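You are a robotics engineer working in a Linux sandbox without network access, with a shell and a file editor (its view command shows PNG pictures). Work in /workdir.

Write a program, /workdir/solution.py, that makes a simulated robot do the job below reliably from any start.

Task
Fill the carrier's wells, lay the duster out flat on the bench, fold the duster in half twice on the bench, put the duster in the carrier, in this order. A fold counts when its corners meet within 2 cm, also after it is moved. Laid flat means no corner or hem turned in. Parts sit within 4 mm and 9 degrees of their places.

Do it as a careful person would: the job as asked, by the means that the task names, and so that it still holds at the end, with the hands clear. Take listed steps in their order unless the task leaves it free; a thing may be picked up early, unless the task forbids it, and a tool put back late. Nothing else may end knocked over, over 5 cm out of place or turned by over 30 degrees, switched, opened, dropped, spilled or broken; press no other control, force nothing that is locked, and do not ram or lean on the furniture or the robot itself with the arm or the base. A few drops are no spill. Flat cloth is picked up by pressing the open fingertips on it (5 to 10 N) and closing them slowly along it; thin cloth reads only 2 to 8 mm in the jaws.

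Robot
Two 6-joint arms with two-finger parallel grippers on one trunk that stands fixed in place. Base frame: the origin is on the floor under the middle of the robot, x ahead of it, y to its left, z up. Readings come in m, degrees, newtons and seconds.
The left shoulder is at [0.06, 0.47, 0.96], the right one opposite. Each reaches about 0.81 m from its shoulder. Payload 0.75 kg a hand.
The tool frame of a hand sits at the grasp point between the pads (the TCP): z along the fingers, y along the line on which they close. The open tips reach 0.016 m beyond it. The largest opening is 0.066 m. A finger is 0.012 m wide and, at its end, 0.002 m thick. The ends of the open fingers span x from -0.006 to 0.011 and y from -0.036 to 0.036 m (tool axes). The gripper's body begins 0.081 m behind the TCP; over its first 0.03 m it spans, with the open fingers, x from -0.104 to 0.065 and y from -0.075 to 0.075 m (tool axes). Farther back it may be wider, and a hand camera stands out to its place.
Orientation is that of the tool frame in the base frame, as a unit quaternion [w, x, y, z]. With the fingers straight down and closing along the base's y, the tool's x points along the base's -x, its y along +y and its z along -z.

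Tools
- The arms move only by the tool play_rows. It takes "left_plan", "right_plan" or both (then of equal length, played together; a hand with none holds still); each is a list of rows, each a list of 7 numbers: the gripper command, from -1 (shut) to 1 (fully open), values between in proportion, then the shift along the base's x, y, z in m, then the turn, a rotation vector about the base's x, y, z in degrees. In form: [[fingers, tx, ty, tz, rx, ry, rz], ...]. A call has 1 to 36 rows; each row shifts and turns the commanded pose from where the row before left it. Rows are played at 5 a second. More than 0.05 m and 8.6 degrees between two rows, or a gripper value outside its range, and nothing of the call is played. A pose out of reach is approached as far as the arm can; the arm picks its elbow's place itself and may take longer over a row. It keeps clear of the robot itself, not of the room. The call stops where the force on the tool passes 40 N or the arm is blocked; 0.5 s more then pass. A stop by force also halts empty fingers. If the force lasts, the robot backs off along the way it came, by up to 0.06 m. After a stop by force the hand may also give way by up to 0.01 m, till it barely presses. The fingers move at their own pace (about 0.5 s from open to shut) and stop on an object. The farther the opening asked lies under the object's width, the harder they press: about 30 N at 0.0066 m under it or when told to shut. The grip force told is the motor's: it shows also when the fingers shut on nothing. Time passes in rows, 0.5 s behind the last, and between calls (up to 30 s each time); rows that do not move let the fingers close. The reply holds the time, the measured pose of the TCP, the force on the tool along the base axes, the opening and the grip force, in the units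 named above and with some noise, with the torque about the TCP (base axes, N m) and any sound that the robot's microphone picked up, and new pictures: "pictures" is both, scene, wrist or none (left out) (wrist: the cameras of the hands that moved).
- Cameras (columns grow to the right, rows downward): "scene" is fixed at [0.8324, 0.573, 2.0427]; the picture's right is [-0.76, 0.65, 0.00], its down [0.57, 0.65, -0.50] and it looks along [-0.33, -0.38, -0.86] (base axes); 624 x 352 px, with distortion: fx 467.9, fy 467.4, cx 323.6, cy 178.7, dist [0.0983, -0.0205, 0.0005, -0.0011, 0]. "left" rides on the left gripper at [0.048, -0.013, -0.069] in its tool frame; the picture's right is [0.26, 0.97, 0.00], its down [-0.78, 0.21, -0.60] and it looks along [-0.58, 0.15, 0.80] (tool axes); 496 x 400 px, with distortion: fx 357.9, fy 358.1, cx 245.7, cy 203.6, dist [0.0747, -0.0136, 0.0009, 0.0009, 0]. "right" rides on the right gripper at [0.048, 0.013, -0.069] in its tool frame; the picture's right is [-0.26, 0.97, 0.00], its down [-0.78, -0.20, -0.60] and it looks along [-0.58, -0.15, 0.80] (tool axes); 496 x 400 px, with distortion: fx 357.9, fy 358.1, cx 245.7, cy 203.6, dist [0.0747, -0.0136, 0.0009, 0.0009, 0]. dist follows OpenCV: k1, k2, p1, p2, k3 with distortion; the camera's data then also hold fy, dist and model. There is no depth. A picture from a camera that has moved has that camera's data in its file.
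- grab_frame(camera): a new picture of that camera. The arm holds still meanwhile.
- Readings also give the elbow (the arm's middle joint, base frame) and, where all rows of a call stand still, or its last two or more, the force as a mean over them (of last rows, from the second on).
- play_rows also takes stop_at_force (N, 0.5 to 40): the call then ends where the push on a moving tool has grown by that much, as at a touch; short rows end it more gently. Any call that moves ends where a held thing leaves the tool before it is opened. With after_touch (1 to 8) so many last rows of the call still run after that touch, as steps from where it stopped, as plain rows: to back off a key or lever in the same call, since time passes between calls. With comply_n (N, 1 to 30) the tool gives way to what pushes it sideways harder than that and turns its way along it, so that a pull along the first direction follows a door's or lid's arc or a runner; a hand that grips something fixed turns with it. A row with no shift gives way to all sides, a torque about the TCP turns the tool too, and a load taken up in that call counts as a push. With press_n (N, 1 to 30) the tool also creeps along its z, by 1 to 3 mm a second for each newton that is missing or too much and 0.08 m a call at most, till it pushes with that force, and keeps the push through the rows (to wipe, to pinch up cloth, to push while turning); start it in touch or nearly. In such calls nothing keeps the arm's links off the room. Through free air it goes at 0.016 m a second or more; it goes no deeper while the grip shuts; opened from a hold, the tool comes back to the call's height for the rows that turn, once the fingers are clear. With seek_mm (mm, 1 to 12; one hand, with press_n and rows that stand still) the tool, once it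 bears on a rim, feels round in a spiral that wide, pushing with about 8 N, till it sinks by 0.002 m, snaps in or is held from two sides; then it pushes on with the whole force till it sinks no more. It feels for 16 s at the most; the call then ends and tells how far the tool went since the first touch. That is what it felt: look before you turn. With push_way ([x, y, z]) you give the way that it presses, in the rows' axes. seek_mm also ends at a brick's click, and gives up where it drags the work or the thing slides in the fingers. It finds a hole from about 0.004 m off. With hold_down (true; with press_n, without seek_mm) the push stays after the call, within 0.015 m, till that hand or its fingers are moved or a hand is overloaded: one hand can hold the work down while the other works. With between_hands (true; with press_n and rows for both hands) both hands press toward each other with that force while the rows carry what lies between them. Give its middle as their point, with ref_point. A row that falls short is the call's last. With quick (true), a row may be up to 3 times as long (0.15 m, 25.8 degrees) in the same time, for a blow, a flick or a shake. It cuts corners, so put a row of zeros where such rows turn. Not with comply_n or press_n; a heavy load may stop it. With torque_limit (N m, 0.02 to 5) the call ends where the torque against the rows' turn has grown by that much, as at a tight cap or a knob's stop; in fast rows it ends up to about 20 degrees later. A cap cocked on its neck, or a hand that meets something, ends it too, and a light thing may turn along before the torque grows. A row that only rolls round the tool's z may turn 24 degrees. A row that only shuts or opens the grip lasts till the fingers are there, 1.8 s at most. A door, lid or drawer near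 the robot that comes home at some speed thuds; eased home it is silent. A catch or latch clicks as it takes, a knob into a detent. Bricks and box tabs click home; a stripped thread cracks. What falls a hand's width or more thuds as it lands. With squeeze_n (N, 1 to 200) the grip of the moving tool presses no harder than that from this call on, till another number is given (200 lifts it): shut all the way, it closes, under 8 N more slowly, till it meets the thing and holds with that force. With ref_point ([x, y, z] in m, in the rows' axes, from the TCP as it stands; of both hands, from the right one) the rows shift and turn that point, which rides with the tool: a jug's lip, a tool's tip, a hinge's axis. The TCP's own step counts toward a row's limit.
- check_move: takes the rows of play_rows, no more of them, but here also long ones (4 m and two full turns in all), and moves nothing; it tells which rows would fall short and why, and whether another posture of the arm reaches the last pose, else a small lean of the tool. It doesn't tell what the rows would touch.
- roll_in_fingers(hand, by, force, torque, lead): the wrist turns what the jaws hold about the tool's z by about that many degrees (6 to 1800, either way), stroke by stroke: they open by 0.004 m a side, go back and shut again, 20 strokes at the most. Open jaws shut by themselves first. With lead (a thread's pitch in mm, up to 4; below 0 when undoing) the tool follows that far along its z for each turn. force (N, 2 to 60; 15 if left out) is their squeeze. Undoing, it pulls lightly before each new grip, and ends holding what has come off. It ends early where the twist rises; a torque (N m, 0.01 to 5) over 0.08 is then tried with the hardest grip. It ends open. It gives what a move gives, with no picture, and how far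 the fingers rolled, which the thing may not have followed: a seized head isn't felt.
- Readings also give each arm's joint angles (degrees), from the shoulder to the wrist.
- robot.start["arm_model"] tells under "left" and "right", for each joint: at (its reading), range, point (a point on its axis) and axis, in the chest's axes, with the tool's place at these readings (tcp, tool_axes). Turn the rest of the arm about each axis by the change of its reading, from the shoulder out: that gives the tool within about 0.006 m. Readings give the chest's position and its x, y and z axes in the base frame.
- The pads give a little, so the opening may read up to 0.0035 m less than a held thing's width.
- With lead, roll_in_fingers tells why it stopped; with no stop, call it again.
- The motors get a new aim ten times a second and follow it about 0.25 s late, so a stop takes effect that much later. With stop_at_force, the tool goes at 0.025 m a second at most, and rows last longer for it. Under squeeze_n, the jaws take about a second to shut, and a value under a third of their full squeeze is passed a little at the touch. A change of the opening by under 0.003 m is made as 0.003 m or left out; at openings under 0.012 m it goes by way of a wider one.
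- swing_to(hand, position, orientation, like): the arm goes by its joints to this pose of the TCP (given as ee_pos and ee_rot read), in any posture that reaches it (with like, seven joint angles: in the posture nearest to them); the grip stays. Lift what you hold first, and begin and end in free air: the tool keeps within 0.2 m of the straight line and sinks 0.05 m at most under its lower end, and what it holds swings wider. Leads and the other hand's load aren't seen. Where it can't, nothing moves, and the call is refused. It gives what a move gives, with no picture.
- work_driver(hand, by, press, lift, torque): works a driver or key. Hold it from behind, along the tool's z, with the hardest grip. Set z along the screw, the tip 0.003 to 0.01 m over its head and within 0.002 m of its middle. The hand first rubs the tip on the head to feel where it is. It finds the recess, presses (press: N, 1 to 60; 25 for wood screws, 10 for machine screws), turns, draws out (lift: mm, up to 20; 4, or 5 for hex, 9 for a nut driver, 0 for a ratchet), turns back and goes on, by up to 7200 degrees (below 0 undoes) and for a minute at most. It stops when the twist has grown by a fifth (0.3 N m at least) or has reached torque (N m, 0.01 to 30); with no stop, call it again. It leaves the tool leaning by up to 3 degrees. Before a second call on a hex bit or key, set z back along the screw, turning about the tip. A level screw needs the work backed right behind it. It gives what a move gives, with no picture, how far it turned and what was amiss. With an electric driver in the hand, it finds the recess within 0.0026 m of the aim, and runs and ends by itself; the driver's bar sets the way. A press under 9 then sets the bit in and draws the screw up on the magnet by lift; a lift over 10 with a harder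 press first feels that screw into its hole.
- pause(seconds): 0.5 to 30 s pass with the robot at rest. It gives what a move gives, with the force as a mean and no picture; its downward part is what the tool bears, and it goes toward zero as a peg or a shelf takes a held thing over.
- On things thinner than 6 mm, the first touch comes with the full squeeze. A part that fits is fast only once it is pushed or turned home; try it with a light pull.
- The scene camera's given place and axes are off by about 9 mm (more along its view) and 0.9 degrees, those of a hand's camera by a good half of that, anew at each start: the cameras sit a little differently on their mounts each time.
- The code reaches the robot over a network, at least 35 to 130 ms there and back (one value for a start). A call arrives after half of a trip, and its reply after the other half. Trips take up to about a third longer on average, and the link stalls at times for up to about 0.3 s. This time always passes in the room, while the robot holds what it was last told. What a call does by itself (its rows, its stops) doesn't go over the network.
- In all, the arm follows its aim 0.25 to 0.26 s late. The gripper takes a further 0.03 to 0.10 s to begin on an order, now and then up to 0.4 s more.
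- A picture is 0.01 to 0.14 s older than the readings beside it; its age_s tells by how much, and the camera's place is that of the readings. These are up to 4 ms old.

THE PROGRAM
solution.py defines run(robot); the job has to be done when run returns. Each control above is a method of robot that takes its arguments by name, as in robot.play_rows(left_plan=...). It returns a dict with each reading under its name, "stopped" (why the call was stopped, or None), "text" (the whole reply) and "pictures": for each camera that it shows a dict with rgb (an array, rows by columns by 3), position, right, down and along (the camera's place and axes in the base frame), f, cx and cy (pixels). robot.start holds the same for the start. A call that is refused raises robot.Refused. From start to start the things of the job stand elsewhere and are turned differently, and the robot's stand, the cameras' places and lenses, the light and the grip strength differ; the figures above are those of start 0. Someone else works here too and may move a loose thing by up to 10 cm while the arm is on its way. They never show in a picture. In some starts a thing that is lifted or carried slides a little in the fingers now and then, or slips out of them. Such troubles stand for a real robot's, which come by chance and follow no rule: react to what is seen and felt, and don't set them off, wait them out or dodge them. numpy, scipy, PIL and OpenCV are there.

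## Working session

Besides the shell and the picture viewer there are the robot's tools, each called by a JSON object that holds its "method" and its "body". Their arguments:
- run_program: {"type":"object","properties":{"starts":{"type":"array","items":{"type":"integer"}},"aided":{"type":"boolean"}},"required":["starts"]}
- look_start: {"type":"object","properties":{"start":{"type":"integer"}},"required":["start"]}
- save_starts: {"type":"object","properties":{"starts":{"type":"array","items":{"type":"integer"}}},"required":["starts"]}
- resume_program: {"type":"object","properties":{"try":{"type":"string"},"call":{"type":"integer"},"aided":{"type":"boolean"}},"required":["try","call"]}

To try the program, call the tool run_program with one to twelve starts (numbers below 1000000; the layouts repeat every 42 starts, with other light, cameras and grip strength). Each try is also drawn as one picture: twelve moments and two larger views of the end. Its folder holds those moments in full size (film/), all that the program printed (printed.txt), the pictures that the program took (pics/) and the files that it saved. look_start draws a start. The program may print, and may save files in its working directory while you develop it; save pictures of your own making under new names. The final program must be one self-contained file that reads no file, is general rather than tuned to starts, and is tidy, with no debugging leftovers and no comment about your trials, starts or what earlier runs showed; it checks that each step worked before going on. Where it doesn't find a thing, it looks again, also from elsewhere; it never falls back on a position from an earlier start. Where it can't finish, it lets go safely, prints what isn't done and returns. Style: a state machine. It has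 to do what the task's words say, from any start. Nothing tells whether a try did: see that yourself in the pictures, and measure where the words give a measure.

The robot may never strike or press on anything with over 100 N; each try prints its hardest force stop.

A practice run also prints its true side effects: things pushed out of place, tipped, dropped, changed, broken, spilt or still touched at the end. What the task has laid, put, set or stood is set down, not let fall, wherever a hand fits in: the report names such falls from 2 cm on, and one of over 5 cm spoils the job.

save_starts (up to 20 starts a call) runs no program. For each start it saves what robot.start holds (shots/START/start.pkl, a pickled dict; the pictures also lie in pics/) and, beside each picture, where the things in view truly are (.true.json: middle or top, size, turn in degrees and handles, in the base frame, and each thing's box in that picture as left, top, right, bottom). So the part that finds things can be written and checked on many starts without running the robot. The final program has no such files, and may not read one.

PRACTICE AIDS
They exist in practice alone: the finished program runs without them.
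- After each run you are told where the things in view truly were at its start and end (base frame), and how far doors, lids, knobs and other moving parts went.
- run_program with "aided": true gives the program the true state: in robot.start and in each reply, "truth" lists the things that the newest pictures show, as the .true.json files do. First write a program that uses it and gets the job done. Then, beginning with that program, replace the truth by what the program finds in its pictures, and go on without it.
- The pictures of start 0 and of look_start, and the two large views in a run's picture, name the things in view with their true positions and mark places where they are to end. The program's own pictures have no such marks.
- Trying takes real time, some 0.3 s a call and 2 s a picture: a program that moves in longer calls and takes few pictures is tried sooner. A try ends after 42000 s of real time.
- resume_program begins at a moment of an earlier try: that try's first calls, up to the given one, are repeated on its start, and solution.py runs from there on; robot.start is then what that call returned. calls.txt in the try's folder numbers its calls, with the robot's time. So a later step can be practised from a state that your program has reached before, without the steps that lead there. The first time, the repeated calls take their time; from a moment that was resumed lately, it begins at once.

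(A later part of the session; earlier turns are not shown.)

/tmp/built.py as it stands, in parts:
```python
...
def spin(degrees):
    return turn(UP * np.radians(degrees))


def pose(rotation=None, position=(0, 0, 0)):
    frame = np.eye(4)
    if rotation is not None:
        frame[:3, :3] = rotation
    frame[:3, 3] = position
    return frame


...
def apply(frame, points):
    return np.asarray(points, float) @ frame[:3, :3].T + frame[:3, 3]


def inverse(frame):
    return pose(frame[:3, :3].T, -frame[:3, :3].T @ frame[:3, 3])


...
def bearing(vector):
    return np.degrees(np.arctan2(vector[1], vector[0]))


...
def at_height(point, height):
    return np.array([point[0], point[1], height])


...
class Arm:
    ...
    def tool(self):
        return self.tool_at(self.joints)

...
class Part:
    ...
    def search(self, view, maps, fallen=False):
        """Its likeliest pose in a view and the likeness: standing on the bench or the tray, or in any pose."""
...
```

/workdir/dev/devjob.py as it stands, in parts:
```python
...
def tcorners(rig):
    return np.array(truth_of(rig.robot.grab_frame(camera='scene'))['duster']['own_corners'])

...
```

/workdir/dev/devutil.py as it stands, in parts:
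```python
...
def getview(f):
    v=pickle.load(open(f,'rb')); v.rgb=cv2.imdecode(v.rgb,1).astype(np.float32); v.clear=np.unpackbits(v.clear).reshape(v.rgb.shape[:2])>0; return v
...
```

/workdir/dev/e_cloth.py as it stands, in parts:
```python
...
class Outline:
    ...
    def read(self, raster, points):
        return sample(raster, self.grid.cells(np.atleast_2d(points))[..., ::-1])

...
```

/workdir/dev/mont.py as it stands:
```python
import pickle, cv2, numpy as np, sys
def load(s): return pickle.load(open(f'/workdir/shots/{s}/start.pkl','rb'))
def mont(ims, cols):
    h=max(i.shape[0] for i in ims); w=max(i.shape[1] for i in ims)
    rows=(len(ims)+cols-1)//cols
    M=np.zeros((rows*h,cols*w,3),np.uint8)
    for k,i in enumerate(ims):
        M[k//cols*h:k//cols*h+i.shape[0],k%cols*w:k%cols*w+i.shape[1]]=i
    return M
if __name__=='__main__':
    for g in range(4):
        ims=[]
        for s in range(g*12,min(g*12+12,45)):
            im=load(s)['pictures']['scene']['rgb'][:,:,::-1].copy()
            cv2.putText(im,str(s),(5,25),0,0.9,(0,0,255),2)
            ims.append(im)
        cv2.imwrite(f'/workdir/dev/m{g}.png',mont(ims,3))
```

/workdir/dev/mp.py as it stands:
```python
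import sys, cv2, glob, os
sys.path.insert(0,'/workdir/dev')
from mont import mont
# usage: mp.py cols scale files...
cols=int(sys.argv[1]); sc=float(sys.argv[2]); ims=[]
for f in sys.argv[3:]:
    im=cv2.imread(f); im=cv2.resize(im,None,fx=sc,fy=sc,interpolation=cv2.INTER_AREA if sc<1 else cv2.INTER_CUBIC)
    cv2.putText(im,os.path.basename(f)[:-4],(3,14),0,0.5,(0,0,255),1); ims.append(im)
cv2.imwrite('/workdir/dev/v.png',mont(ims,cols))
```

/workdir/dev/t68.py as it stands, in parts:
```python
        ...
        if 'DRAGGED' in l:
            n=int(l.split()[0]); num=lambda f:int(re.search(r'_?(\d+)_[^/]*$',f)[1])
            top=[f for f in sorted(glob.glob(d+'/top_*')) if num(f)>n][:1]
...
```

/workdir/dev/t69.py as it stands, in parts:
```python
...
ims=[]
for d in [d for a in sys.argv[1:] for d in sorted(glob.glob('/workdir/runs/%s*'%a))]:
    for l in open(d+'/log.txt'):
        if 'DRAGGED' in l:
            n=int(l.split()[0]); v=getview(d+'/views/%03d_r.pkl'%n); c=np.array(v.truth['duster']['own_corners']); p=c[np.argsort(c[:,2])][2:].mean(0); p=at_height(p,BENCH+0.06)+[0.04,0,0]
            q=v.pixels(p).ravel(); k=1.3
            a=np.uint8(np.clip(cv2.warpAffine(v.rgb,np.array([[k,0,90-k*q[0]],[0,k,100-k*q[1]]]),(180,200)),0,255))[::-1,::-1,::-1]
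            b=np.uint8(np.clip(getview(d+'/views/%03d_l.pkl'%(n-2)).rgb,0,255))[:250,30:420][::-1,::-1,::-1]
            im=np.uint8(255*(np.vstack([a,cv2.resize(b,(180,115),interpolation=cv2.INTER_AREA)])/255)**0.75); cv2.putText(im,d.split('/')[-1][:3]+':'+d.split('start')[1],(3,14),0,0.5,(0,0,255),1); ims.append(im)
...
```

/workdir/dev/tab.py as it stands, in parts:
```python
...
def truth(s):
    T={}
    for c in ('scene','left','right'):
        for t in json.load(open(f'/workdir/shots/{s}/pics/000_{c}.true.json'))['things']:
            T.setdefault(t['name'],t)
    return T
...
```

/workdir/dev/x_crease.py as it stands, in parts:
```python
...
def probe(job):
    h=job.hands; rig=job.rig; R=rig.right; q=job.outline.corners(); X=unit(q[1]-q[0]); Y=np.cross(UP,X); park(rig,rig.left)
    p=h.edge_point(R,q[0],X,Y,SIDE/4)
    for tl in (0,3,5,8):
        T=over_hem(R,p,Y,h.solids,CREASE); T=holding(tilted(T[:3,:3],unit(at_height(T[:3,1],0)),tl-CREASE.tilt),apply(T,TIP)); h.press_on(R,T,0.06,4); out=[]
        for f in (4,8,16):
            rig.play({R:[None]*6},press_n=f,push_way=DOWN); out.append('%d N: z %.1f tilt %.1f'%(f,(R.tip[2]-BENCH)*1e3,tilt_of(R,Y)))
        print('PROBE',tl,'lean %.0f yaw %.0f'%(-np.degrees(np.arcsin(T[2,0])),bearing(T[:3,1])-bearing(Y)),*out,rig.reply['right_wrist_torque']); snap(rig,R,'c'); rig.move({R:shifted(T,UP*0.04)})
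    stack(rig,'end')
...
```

View /workdir/dev/v.png

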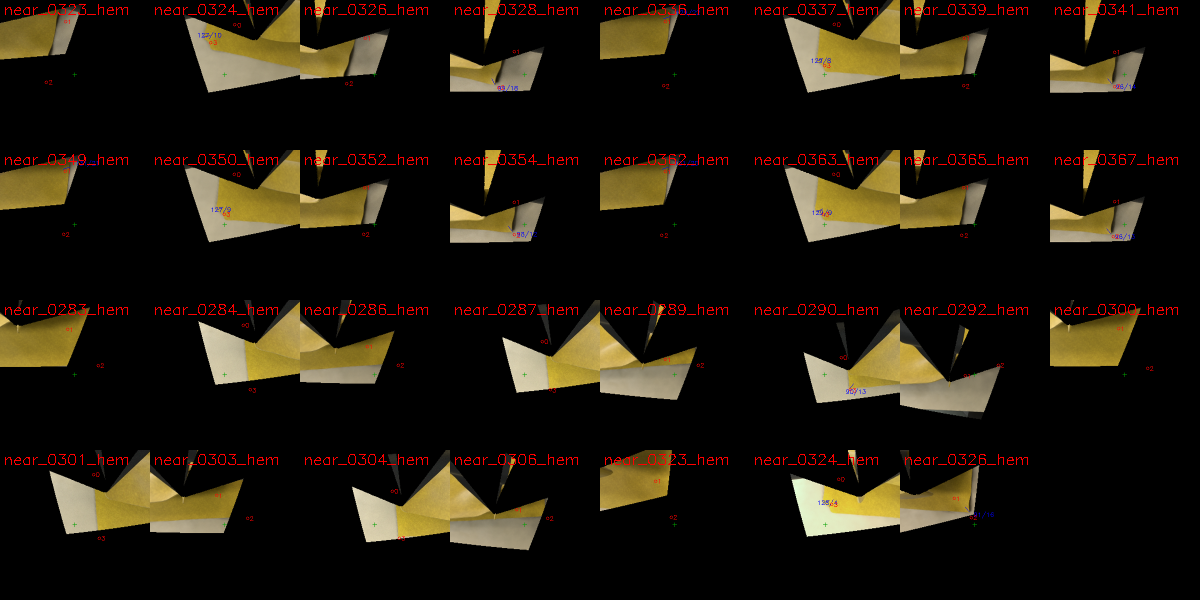

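```bash
cd /workdir/dev; cat > t70.py <<'E'
from devjob import *
import glob,re
num=lambda f:int(re.search(r'_?(\d+)_[^/]*$',f)[1])
ims=[]
for d in [d for a in sys.argv[1:] for d in sorted(glob.glob('/workdir/runs/%s*'%a))]:
    L=open(d+'/log.txt').read().split('\n'); fresh=False
    for l in L:
        if 'PINCH' in l: fresh=True
        if 'CORNER' in l and fresh:
            fresh=False; n=int(l.split()[0]); r=getview(d+'/views/%03d_r.pkl'%n); v=getview(d+'/views/%03d_l.pkl'%(n+1)); c=np.array(v.truth['duster']['own_corners'])
            tr,tl=apply(r.tool,TIP),apply(v.tool,TIP); Fm=pose(spin(bearing(tl-tr)-90),at_height((tr+tl)/2,BENCH)); c=apply(inverse(Fm),c); c=c[np.argsort(c[:,2])]; lo=c[:2][np.argsort(c[:2,1])]; hi=c[2:][np.argsort(c[2:,1])]
            print(d[-2:],n,'yaw %.0f'%(bearing(tl-tr)-90),'hands %.0f %.0f'%(bearing(r.tool[:3,1])-90,bearing(v.tool[:3,1])-90),'low y %.0f skew %.1f'%(lo.mean(0)[1]*1e3,90-bearing(lo[1]-lo[0])),'tabs',*((hi-apply(inverse(Fm),[tr,tl]))*1e3).round().astype(int))
            tips=[f for f in sorted(glob.glob(d+'/near_*tip*')) if n-45<num(f)<n]; R=[f for f in tips if os.path.exists(d+'/views/%03d_r.pkl'%num(f))][-1]
            im=np.vstack([cv2.imread(f)[80:220,80:220] for f in (tips[-1],R)]).copy(); im=cv2.resize(im,(110,220),interpolation=cv2.INTER_AREA); cv2.putText(im,d[-2:]+':%d'%n,(3,12),0,0.4,(0,0,255),1); ims.append(im)
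cv2.imwrite('v.png',np.hstack(ims))
E
python3 t70.py 205_ 203_start52
```

```text
50 323 yaw -3 hands 39 6 low y -1 skew 4.0 tabs [ -9  13 -18] [-4  7 17]
54 275 yaw -4 hands -3 6 low y -23 skew -4.1 tabs [-7 -5 -7] [ 2 -1 -4]
57 274 yaw -4 hands -4 5 low y -12 skew 0.5 tabs [-9 -8 -6] [2 1 9]
60 271 yaw -0 hands 8 9 low y -5 skew -0.6 tabs [ 2 -6 -2] [ 2  7 10]
62 323 yaw -0 hands 13 9 low y 40 skew 13.5 tabs [  9 -11   5] [ 3  9 14]
62 411 yaw -0 hands 11 9 low y 11 skew 6.9 tabs [ -4 -10   2] [-4 10 16]
62 499 yaw -0 hands 13 9 low y 2 skew 1.5 tabs [ -7 -13   3] [ 2 11 16]
65 283 yaw -3 hands -2 6 low y -47 skew -8.0 tabs [ -5 -11  -2] [ 5 -2  0]
65 383 yaw -3 hands -16 7 low y -40 skew -5.5 tabs [-11  -7  -3] [ 4  4 13]
70 283 yaw -0 hands 4 9 low y -14 skew -0.9 tabs [-9 -9 -7] [ 7  2 21]
77 327 yaw -6 hands -5 4 low y 6 skew 3.0 tabs [ -4 -14   1] [-2  1  6]
52 250 yaw -6 hands -7 4 low y -27 skew -2.4 tabs [ 3 -2 -4] [ 9 -2 -2]
52 494 yaw -6 hands -7 3 low y 27 skew 8.5 tabs [ 11 -11   5] [ 8 -2 -2]
```

View /workdir/dev/v.png

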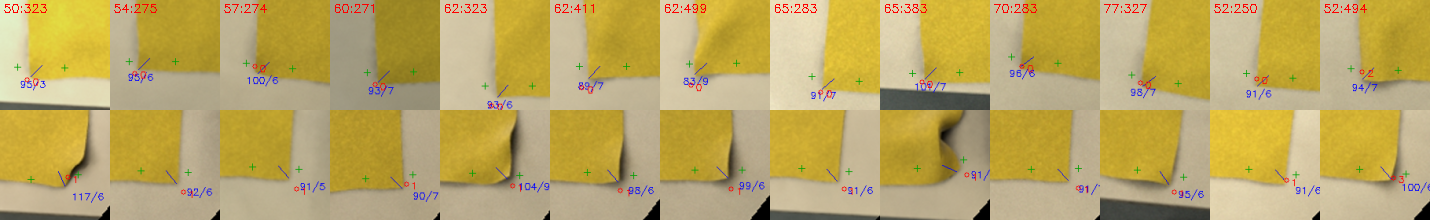

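```bash
cd /workdir/dev; python3 - <<'E'
from devjob import *
import glob
for r,ns in (('205_start62',(297,324,385,412,473,500)),('205_start50',(297,324))):
    for n in ns:
        v=getview(glob.glob('/workdir/runs/%s/views/%03d_?.pkl'%(r,n))[0]); print(r[-2:],n,*((np.array(v.truth['duster']['own_corners'])-UP*BENCH)*1e3).round().astype(int))
E
python3 mp.py 5 0.55 ../runs/205_start62/top_0{259,297,385}* ../runs/205_start50/top_0297* ../runs/205_start60/near_0292_spread.png
```

```text
62 297 [270 376   1] [267  49   9] [590  34   1] [602 368   6]
62 324 [413 359 110] [419  60 101] [306  96   6] [380 404   1]
62 385 [258 370   8] [262  44   8] [594  46   1] [582 369  13]
62 412 [405 360 114] [405  61  98] [298  65   5] [337 379   1]
62 473 [262 377  11] [270  50  10] [604  55   1] [581 379  13]
62 500 [413 361 112] [402  60  98] [284  48   4] [295 380   1]
50 297 [280 383   1] [282  71   1] [599  39   3] [614 372   3]
50 324 [422 359 114] [401  85  78] [334  56   4] [375 372   1]
```

View /workdir/dev/v.png

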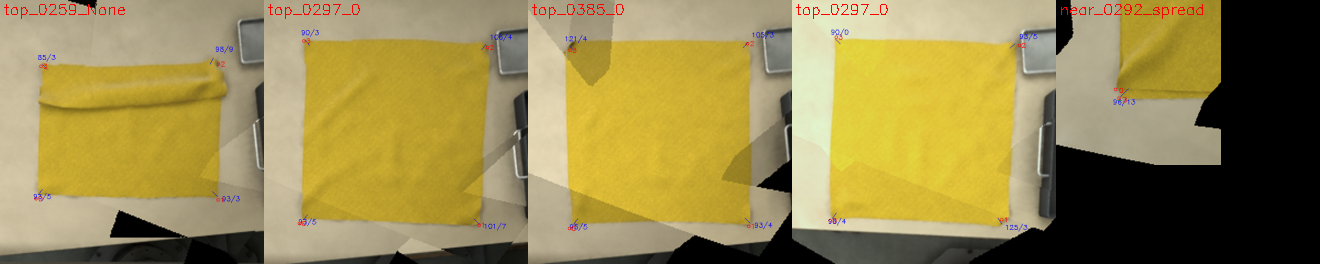

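```bash
cd /workdir/dev; wc -l a_core.py b_sight.py c_parts.py d_setup.py e_cloth.py g_job.py; cat e_cloth.py | head -420
```

```text
   673 a_core.py
   229 b_sight.py
   302 c_parts.py
    76 d_setup.py
   901 e_cloth.py
   267 g_job.py
  2448 total
from c_parts import *


# ---------------------------------------------------------------- seeing the duster

SIDE = 0.335        # of the square duster
STEP = 0.008        # the least change of shade in a millimetre that marks a hem


def yellowness(view):
    """Above zero where the picture shows the duster's colour."""
    red, green, blue = np.moveaxis(blur(view.rgb, 0.7), -1, 0)
    hue = np.minimum(green - 0.62 * red, 1.08 * red - green) / (green + 12)
    strength = (green - blue) / (green + 20)
    pale = view.clear & (strength < 0.27) & (hue > 0) & (green > 90)
    bench = np.percentile(strength[pale], 70) if pale.sum() > 500 else 0.17
    return np.minimum(strength - bench - 0.13, 2 * hue)


def straight(points):
    """The line on the bench (a x + b y + c = 0) that fits these points."""
    dx, dy, x, y = cv2.fitLine(np.float32(points[:, :2] * 1000), cv2.DIST_HUBER, 3, 1e-2, 1e-3).ravel()
    return np.array([-dy, dx, (dy * x - dx * y) / 1000])


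def crossing(first, second):
    x, y, w = np.cross(first, second)
    return np.array([x / (w or 1e-9), y / (w or 1e-9), BENCH])


Tip = collections.namedtuple("Tip", "point inward angle index")


class Outline:
    """The duster from straight above, pieced together from views."""

    def __init__(self, middle, half, step=0.002, height=BENCH + 0.003):
        self.grid, self.height = Grid(middle[:2] - half, middle[:2] + half, step), height
        self.colour = np.full(self.grid.shape, -0.2, np.float32)
        self.shade, self.creases = np.zeros((2, *self.grid.shape), np.float32)
        self.known = np.zeros(self.grid.shape, bool)
        self.mask = self.known.copy()
        self.field = np.full(self.grid.shape, -1.0)
        self.rim = np.zeros((0, 3))

    def add(self, view):
        colour, seen = self.grid.unwarp(view, yellowness(view), self.height)
        shade = self.grid.unwarp(view, np.log(blur(view.rgb[..., 0], 1.5) + 10), self.height)[0]
        fresh = seen & ~self.known
        self.colour[fresh], self.shade[fresh], self.known = colour[fresh], shade[fresh], self.known | seen
        self.creases[fresh] = np.hypot(*np.gradient(shade, self.grid.step))[fresh]
        patches, count = ndimage.label(ndimage.binary_opening(self.colour > 0))
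        if count:
            disc = cv2.getStructuringElement(cv2.MORPH_ELLIPSE, (int(0.018 / self.grid.step) | 1,) * 2)
            largest = np.uint8(patches == np.bincount(patches.ravel())[1:].argmax() + 1)
            self.mask = ndimage.binary_fill_holes(cv2.morphologyEx(largest, cv2.MORPH_CLOSE, disc))
            self.field = ndimage.distance_transform_edt(self.mask) - ndimage.distance_transform_edt(~self.mask)
            contour = max(cv2.findContours(np.uint8(self.mask), cv2.RETR_EXTERNAL, cv2.CHAIN_APPROX_NONE)[0], key=len)
            self.rim = np.c_[self.grid.place(contour[:, 0, ::-1]), np.full(len(contour), BENCH)]
        return self

    @property
    def area(self):
        return self.mask.sum() * self.grid.step ** 2

    @property
    def middle(self):
        return at_height(self.grid.place(np.argwhere(self.mask).mean(0)), BENCH)

    @property
    def rumpled(self):
        """The area that is sharply creased, away from the hems."""
        return ((self.creases > 25) & (self.field * self.grid.step > 0.022)).sum() * self.grid.step ** 2

    def read(self, raster, points):
        return sample(raster, self.grid.cells(np.atleast_2d(points))[..., ::-1])

    def depth(self, points):
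        """How far inside the outline these points lie."""
        return self.read(self.field, points) * self.grid.step

    def unseen(self):
        """The middle of the longest stretch where the duster runs out of the views, or None."""
        edges, count = ndimage.label(self.mask & ndimage.binary_dilation(~self.known, iterations=2), np.ones((3, 3)))
        if not count:
            return None
        cells = np.argwhere(edges == np.bincount(edges.ravel())[1:].argmax() + 1)
        return at_height(self.grid.place(cells.mean(0)), BENCH)

    def tips(self, reach=0.03):
        """The corners of the outline."""
        if len(self.rim) * self.grid.step < 4 * reach:
            return []
        along = np.r_[0, np.cumsum(length(np.diff(self.rim, axis=0, append=self.rim[:1])))]

        def at(distances):
            return np.stack([np.interp(distances, along[:-1], c, period=along[-1]) for c in self.rim.T], -1)
        back, ahead = unit(at(along[:-1] - reach) - self.rim), unit(at(along[:-1] + reach) - self.rim)
        angles = np.degrees(np.arccos(np.clip((back * ahead).sum(1), -1, 1)))
        inward = unit(back + ahead)
        window = int(1.5 * reach / self.grid.step) | 1
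        hidden = self.read(np.float32(ndimage.binary_dilation(~self.known, iterations=2, border_value=1)), self.rim)
        hidden = ndimage.maximum_filter1d(hidden, window, mode="wrap") > 0
        angles[hidden | (self.depth(self.rim + inward * reach / 3) < 0)] = 180
        angles += np.linspace(0, 1e-3, len(angles))     # breaks ties
        sharpest = ndimage.minimum_filter1d(angles, window, mode="wrap")
        return [Tip(self.rim[i], inward[i], angles[i], i) for i in np.flatnonzero((angles == sharpest) & (angles < 135))]

    def sharpened(self, tip):
        """The tip where its two flanks meet, if they are straight enough for that."""
        for first, last in ((0.014, 0.07), (0.007, 0.04)):
            offsets = np.arange(first / self.grid.step, last / self.grid.step).astype(int)
            flanks = [self.rim[(tip.index + side * offsets) % len(self.rim)] for side in (1, -1)]
            lines = [straight(flank) for flank in flanks]
            point, bent = crossing(*lines), max((flank[:, :2] @ line[:2]).std() for flank, line in zip(flanks, lines))
            if length(point - tip.point) < 0.85 * first and bent < 0.0012:
                back, ahead = (unit(flank.mean(0) - point) for flank in flanks)
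                return Tip(point, unit(back + ahead), np.degrees(np.arccos(back @ ahead)), tip.index)
        return tip

    def roughness(self, tip):
        """How creased the cloth looks behind a tip."""
        points = np.array([tip.point + distance * way(bearing(tip.inward) + angle)
                           for distance in np.arange(0.012, 0.06, 0.003) for angle in range(-40, 41, 5)])
        points = points[self.depth(points) > 0.007]
        return self.read(self.creases, points).mean() if len(points) else np.inf

    def bulge(self, first, second):
        """How far the outline between two tips strays from the straight line."""
        rim = np.roll(self.rim, -first.index, 0) - first.point
        offsets, split = abs(rim @ np.cross(UP, unit(second.point - first.point))), second.index - first.index
        return min(offsets[:split].max(), offsets[split:].max())

    def offset(self, point, inward, half=0.008):
        """How far inward of a point the duster begins, along a short stretch of its edge; NaN if that is not seen."""
        offsets, found = np.arange(-0.05, 0.05, 0.0005), []
        for aside in np.arange(-half, half, 0.002):
            line = point + aside * np.cross(UP, inward) + offsets[:, None] * inward
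            entry = (self.depth(line) > 0).argmax()
            if entry >= 6 and self.read(np.float32(self.known), line[entry - 6]) > 0.99:
                found.append(offsets[entry])
        return np.median(found) if len(found) > 2 else np.nan

    def top_hem(self, point, inward, half=0.012):
        """How far inward of a point the innermost hem runs. It shows as a sharp step in the shade."""
        offsets = np.arange(-0.015, 0.05, 0.001)
        fan = point + np.arange(-half, half, 0.001)[:, None, None] * np.cross(UP, inward) + offsets[:, None] * inward
        entries = (self.depth(fan) > 0).argmax(1)[:, None]
        shade = np.take_along_axis(self.read(self.shade, fan), np.clip(np.arange(len(offsets)), entries + 3, len(offsets) - 1), 1)
        sharp, smooth = (abs(ndimage.gaussian_filter(shade, (3, width), (0, 1))) for width in (0.7, 3))
        return np.median(np.where(sharp - smooth > STEP, offsets - 0.001, offsets[entries]).max(1))

    def spread(self, corner, first, second, buried):
        """How far apart the corners of the layers lie, where sides of these directions meet. buried: those seen before."""
        top = corner + self.top_hem(corner + 0.033 * first, second) * second + self.top_hem(corner + 0.033 * second, first) * first
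        blunt = self.top_hem(top, unit(first + second), 0.005) - 0.0025
        top = top + unit(first + second) * (blunt if 0.002 < blunt < 0.016 else 0)      # its tip may be tucked under
        rim = np.vstack([top, self.rim[length(self.rim - corner) < 0.05]])
        points = rim[[0, (rim @ (first + 0.4 * second)).argmin(), (rim @ (second + 0.4 * first)).argmin()]]
        points = np.vstack([points, *(point for point in buried if length(point - corner) < 0.06)])
        print('   POINTS', *(points[:, :2] * 1e3).round().astype(int))  # DEV
        return length(points[:, None] - points).max()

    def corners(self):
        """Where the four sides, taken as straight, meet: near right, far right, far left, near left."""
        corners = np.c_[cv2.boxPoints(cv2.minAreaRect(np.float32(self.rim[:, :2]))), np.full(4, BENCH)]
        corners = corners[np.argsort([bearing(corner - corners.mean(0)) for corner in corners])]
        corners = np.roll(corners, -np.argmax(unit(np.roll(corners, -1, 0) - corners)[:, 0]), 0)
        lines = []
        for first, second in zip(corners, np.roll(corners, -1, 0)):
            inward = np.cross(UP, unit(second - first))
            fan = np.linspace(first, second, 30)[4:-4, None] + np.arange(-0.005, 0.1, 0.0005)[:, None] * inward
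            lines.append(straight(fan[np.arange(len(fan)), (self.depth(fan) > 0).argmax(1)]))
        return np.array([crossing(lines[i - 1], lines[i]) for i in range(4)])

    def folds(self, allowance=0.0):
        """0, 1 or 2 where this is the outline of the duster flat, or neatly folded so often; else None."""
        if self.area < SIDE ** 2 / 5:
            return None
        corners = self.corners()
        sides = length(corners - np.roll(corners, -1, 0))
        strays = self.depth(np.linspace(corners, np.roll(corners, -1, 0), 40)[2:-2])
        print('   SHAPE area %.4f sides' % self.area, (sides * 1e3).round(), 'corners', (self.depth(corners) * 1e3).round(), 'strays', (strays.min(0) * 1e3).round(), (strays.max(0) * 1e3).round(), 'at', corners[0, :2])  # DEV
        if self.depth(corners).min() < -0.012 - allowance or abs(strays).max() > 0.011 + allowance:
            return None
        for folds, shares, most in ((0, (1, 1), 0.012), (1, (0.5, 1), 0.009), (2, (0.5, 0.5), 0.009)):
            excess = sides - SIDE * np.tile(shares, 2)
            if excess.min() > -0.014 - allowance / 2 and excess.max() < most + allowance / 2:
                return None if folds == 2 and self.rumpled > 4e-4 else folds
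        return None


def overhead(arm, point, distance, yaw=0.0):
    """A pose that shows a point from as steeply above as the arm can reach."""
    toward, best = arm.toward(point), None
    for spot, lean in itertools.product((-0.15, -0.3), range(-25, 45, 5)):
        tool = arm.aiming(hand(toward + yaw, lean, toward), point, distance, (0.0, spot))
        steepness = unit(apply(tool, arm.mount[:3, 3]) - point)[2] + 0.1 * spot
        if (best is None or steepness > best[0]) and tool[2, 3] > BENCH + 0.09 and arm.stretch(tool) < 0.95 \
                and arm.reaches(tool):
            best = steepness, tool
    return viewpoint(arm, point, distance) if best is None else best[1]


def onlooker(rig, point):
    """The arm that is to look at a point. The other one gets out of its way."""
    arm = rig.left if point[1] > -0.08 else rig.right
    park(rig, rig.other(arm))
    return arm


def survey(rig, expected):
    """Look until the whole outline of the duster has been seen. Returns None if it is not there."""
    arm, outline, aim = onlooker(rig, expected), Outline(expected, 0.55), expected
    for sway in (0, 0, 0, 15, -15, 0):
        rig.move({arm: [clear_of_bench(arm), overhead(arm, aim, 0.46, sway)]}, speed=0.3, grips={arm: 1})
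        outline.add(rig.look(arm))
        if outline.area < 0.002:
            return None
        edge = outline.unseen()
        if edge is None:
            break
        aim = edge + 0.04 * unit(edge - outline.middle)
    return outline


def close_look(rig, arm, point):
    """The outline round a point, from just above it."""
    rig.move({arm: [clear_of_bench(arm), overhead(arm, point, 0.24)]}, speed=0.25, grips={arm: 1})
    return Outline(point, 0.09, 0.001).add(rig.look(arm))


def corner_spread(rig, corners, index, buried):
    """From close by: how far apart the layers lie at one corner of the folded duster."""
    corner, arm = corners[index], onlooker(rig, corners.mean(0))
    first, second = unit(corners[[index - 1, index - 3]] - corner)
    outline = close_look(rig, arm, corner + 0.02 * (first + second))
    spread = outline.spread(corner, first, second, buried)
    draw(rig, outline, 'spread', [corner, *buried]); print('   SPREAD %d %.0f' % (index, 1e3 * spread))  # DEV
    return spread


def find_duster(rig, carrier, expected):
    """The duster's outline: looked for where it is expected, then from the scene camera, then along the bench."""
    outline = None if expected is None else survey(rig, expected)
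    if outline is None:
        park(rig, *rig.arms)
        rough = Outline(carrier[:3, 3], 0.9, 0.004).add(rig.look_scene())
        spots = [rough.middle] if rough.area > 0.005 else []
        for spot in spots + list(apply(carrier, [(0.05, 0.4, 0), (0.05, 0.1, 0), (0.3, 0.4, 0), (0.05, 0.65, 0)])):
            outline = outline or survey(rig, spot)
    if outline is None:
        raise Setback("the duster is not found")
    return outline


# ---------------------------------------------------------------- taking hold of the duster

DOWN = [0, 0, -1]
GAPE = 0.036        # the opening for letting go
LIP = 0.008         # between a hem and the fingertip that stands on the bench beside it
MARGIN = 0.008      # between a corner's hold and the hem that it carries
SCOOP = 0.028       # how far a finger goes under the folded duster's crease
NEAREST = 0.252     # the least x at which a hand on the bench keeps clear of the robot's stand
HELD = 0.0008       # least opening of fingers that hold cloth

# A way to pinch: the opening, how closely the hand follows the inner finger, by how many degrees it tilts onto the
# outer finger, and the width above which the fingers are stuck on a fold whose inner layers are loose.
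Pinch = collections.namedtuple("Pinch", "opening follow tilt most", defaults=(0.0, 0.0, OPENING))
ONE_PLY, TWO_PLY = Pinch(0.036, 0.7, 3.2), Pinch(0.045, 1.0, 3.2, 0.007)

# Where a hold was taken, the bearings (from the hand's yaw) of the hem that it carries and of the way out of the
# cloth, and how much of that hem's length it takes up.
Hold = collections.namedtuple("Hold", "tool hem outward inset", defaults=(0.0, 90.0, 0.034))


def edge_hold(tool, inward):
    return Hold(tool, outward=bearing(-inward) - bearing(tool[:3, 1]) + 90)


def yaw_of(arm):
    """The hand's yaw, were it stood upright."""
    axis = np.cross(arm.tool[:3, 2], -UP)
    return bearing(turn(unit(axis) * np.arccos(-arm.tool[2, 2])) @ arm.tool[:3, 1]) - 90


def easiest(arm, tools, suits=lambda tool: True, easy=0.93):
    """The first pose well within reach, else the least stretched one within reach at all, else None."""
    for tool in sorted(tools, key=lambda tool: max(arm.stretch(tool), easy)):
        if arm.stretch(tool) < 0.965 and suits(tool) and arm.reaches(tool):
            return tool
    return None


def has_room(tool, opening, solids):
    """Whether a hand with its fingertips near the bench keeps clear of the robot's stand and of the solids."""
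    points = apply(tool, hand_points(opening))
    points[:, 2] = np.maximum(points[:, 2], BENCH + 0.005)
    return min(tool[0, 3], backed(tool, 0.12)[0, 3]) > NEAREST and clearance(points, solids) > 0.003


def aloft(arm, point, rotation, easy=0.93):
    """A pose with the fingertips at a point, leaning out of a rotation as far as the reach needs, or None."""
    most = 43 + 400 * np.clip(point[2] - BENCH - 0.02, 0, 0.1)
    tools = [holding(tilted(rotation, way(arm.toward(point)), lean), point) for lean in (*np.arange(0, most, 2.5), -10, -20, -30)]
    return easiest(arm, tools, lambda tool: tool[2, 2] < -np.cos(np.radians(most)), easy)


def tilted(rotation, toward, degrees):
    """The rotation with the fingertips pointing that much farther along a level direction."""
    return turn(np.cross(toward, UP) * np.radians(degrees)) @ rotation


def raised(arm, height):
    tool = aloft(arm, arm.tip + UP * height, arm.tool[:3, :3])
    return backed(arm.tool, height) if tool is None else tool


def clear_of_bench(arm, height=0.12):
    if arm.tip[2] > BENCH + height:
        return arm.tool
    tool = aloft(arm, at_height(arm.tip, BENCH + height), hand(yaw_of(arm)))
    return backed(arm.tool, height) if tool is None else tool


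def hand_solid(tool, margin):
    """The gripper's body as an obstacle for the other hand."""
    return tool @ pose(position=(-0.02, 0, -0.25)), np.array([0.085, 0.075, 0.11]), margin


def over_hem(arm, point, inward, solids, style, freedom=20):
    """A pose with one fingertip on the cloth and the other on the bench beside the hem, or None."""
    toward, tools = arm.toward(point), []
    for change, lean in itertools.product(sorted(range(-freedom, freedom + 1, 10), key=abs), (*range(0, 46, 5), -15)):
        closing = way(bearing(inward) + change)
        rotation = tilted(hand(toward + wrap(bearing(closing) + 90 - toward, 180), lean), closing, style.tilt)
        tools.append(holding(rotation, point + (style.opening / 2 - LIP) * closing))
    return easiest(arm, tools, lambda tool: has_room(tool, style.opening, solids)
                   and arm.reaches(pinching(tool, inward, style, 0.01)))


def pinching(tool, inward, style, width):
    """The pose of a hand that began its pinch at this one, when its fingers have come to that width."""
    closing = np.sign(tool[:3, 1] @ inward) * unit(at_height(tool[:3, 1], 0))
    return shifted(tool, style.follow * (style.opening - width) / 2 * closing)


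def scooping(point, inward, tilt, width):
    """The pose of a hand that tilts onto its outer finger, with that finger's tip at a point."""
    return holding(hand(bearing(inward) - 90, tilt, bearing(inward)), point, TIP - (0, width / 2, 0))


def sawing(arm, point, inward, solids):
    """Poses that work a fingertip under the crease at a point, or None. It saws along the crease so as to drag no cloth in."""
    sways = 0.012 * np.r_[0, np.tile([1, 0, -1, 0], 5)]
    points = point + np.outer(np.linspace(-0.02, SCOOP, len(sways)), inward) + np.outer(sways, np.cross(inward, UP))
    for change, first in itertools.product((0, -8, 8, -16), (36, 39, 42, 45, 33)):
        tools = [scooping(at, way(bearing(inward) + change), tilt, OPENING) for at, tilt in zip(points, np.linspace(first, first + 8, len(points)))]
        if has_room(tools[0], OPENING, solids) and arm.reaches(tools[0]) and easiest(arm, tools[-1:]) is not None:
            return tools
    return None


def over_corner(arm, tip, other, solids):
    """A pose for pinching a tip, its way into the cloth, and the way of the hem that runs toward another point.

    The fingers close along that hem if the arm can reach so, else across it."""
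    side = np.sign(np.cross(tip.inward, other - tip.point)[2]) or 1.0
    along = way(bearing(tip.inward) + side * min(tip.angle, 100) / 2)
    across = side * np.cross(along, UP)
    tool = over_hem(arm, tip.point + MARGIN * across, along, solids, ONE_PLY)
    if tool is not None:
        return tool, along, along
    return over_hem(arm, tip.point + 0.018 * along, across, solids, ONE_PLY, 30), across, along


def lane(carrier, *least):
    """A frame for the work between the carrier and the bench's left end; the duster's near right corner is to lie at its origin."""
    frame = holding(spin(min(bearing(carrier[:3, 0]), 0.0)), apply(carrier, (0.215, 0.228, 0)), np.array([SIDE, 0, 0]))
    least = np.minimum(least, (np.inf, apply(carrier, (-0.1, 0.345, 0))[1]))
    return shifted(frame, frame[:3, :2] @ np.maximum(least - frame[:2, 3], 0))


class ClothHands:
    """What the hands can do with the duster. Each step raises a Setback where it fails."""

    def __init__(self, rig):
        self.rig, self.left, self.right = rig, rig.left, rig.right
        self.holds = {}
        self.carrier, self.solids = None, []

    def press_on(self, arm, tool, opening, force):
        """Bring the fingertips down to a pose and press them on what lies there."""
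        if tool is None:
            raise Setback("a place on the duster is out of reach")
        rig = self.rig
        rig.move({arm: [shifted(tool, UP * 0.08), shifted(tool, UP * 0.045)]}, grips={arm: order(opening)}, squeeze_n=200)
        rig.move({arm: shifted(tool, UP * 0.025)}, speed=0.08)
        rig.move({arm: shifted(tool, UP * 0.009)}, speed=0.06)
        if length(gap(arm.tool, shifted(tool, UP * 0.009))[3:]) > 0.012:
            raise Setback("the hand did not get to the duster")
        rig.play({arm: [None] * 6}, press_n=force, push_way=DOWN)

    def slide(self, arm, tools, opening):
        """Press on the duster at the first pose and slide it, with all its layers, to the last."""
        if any(tool is None for tool in tools):
            raise Setback("a place is out of reach")
        self.press_on(arm, tools[0], opening, 3)
        if tools[1:]:
            lows = [apply(tool, hand_points(opening))[:, 2].min() for tool in (arm.tool, *tools[1:])]
            self.rig.move({arm: [shifted(tool, UP * (lows[0] - low)) for tool, low in zip(tools[1:], lows[1:])]},
                          speed=0.05, press_n=3, push_way=DOWN)
            note(self.rig, 'SLID', arm, tools[-1])  # DEV
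        self.rig.move({arm: raised(arm, 0.05)}, speed=0.1)

    def pinch(self, arm, tool, inward, style):
        """Press the fingertips on the cloth, close them slowly along it and lift; without a good hold, smooth it out again."""
        rig = self.rig
        self.press_on(arm, tool, style.opening, 7)
        widths = np.r_[np.arange(style.opening, 0.006, -0.005), 0, 0]
```

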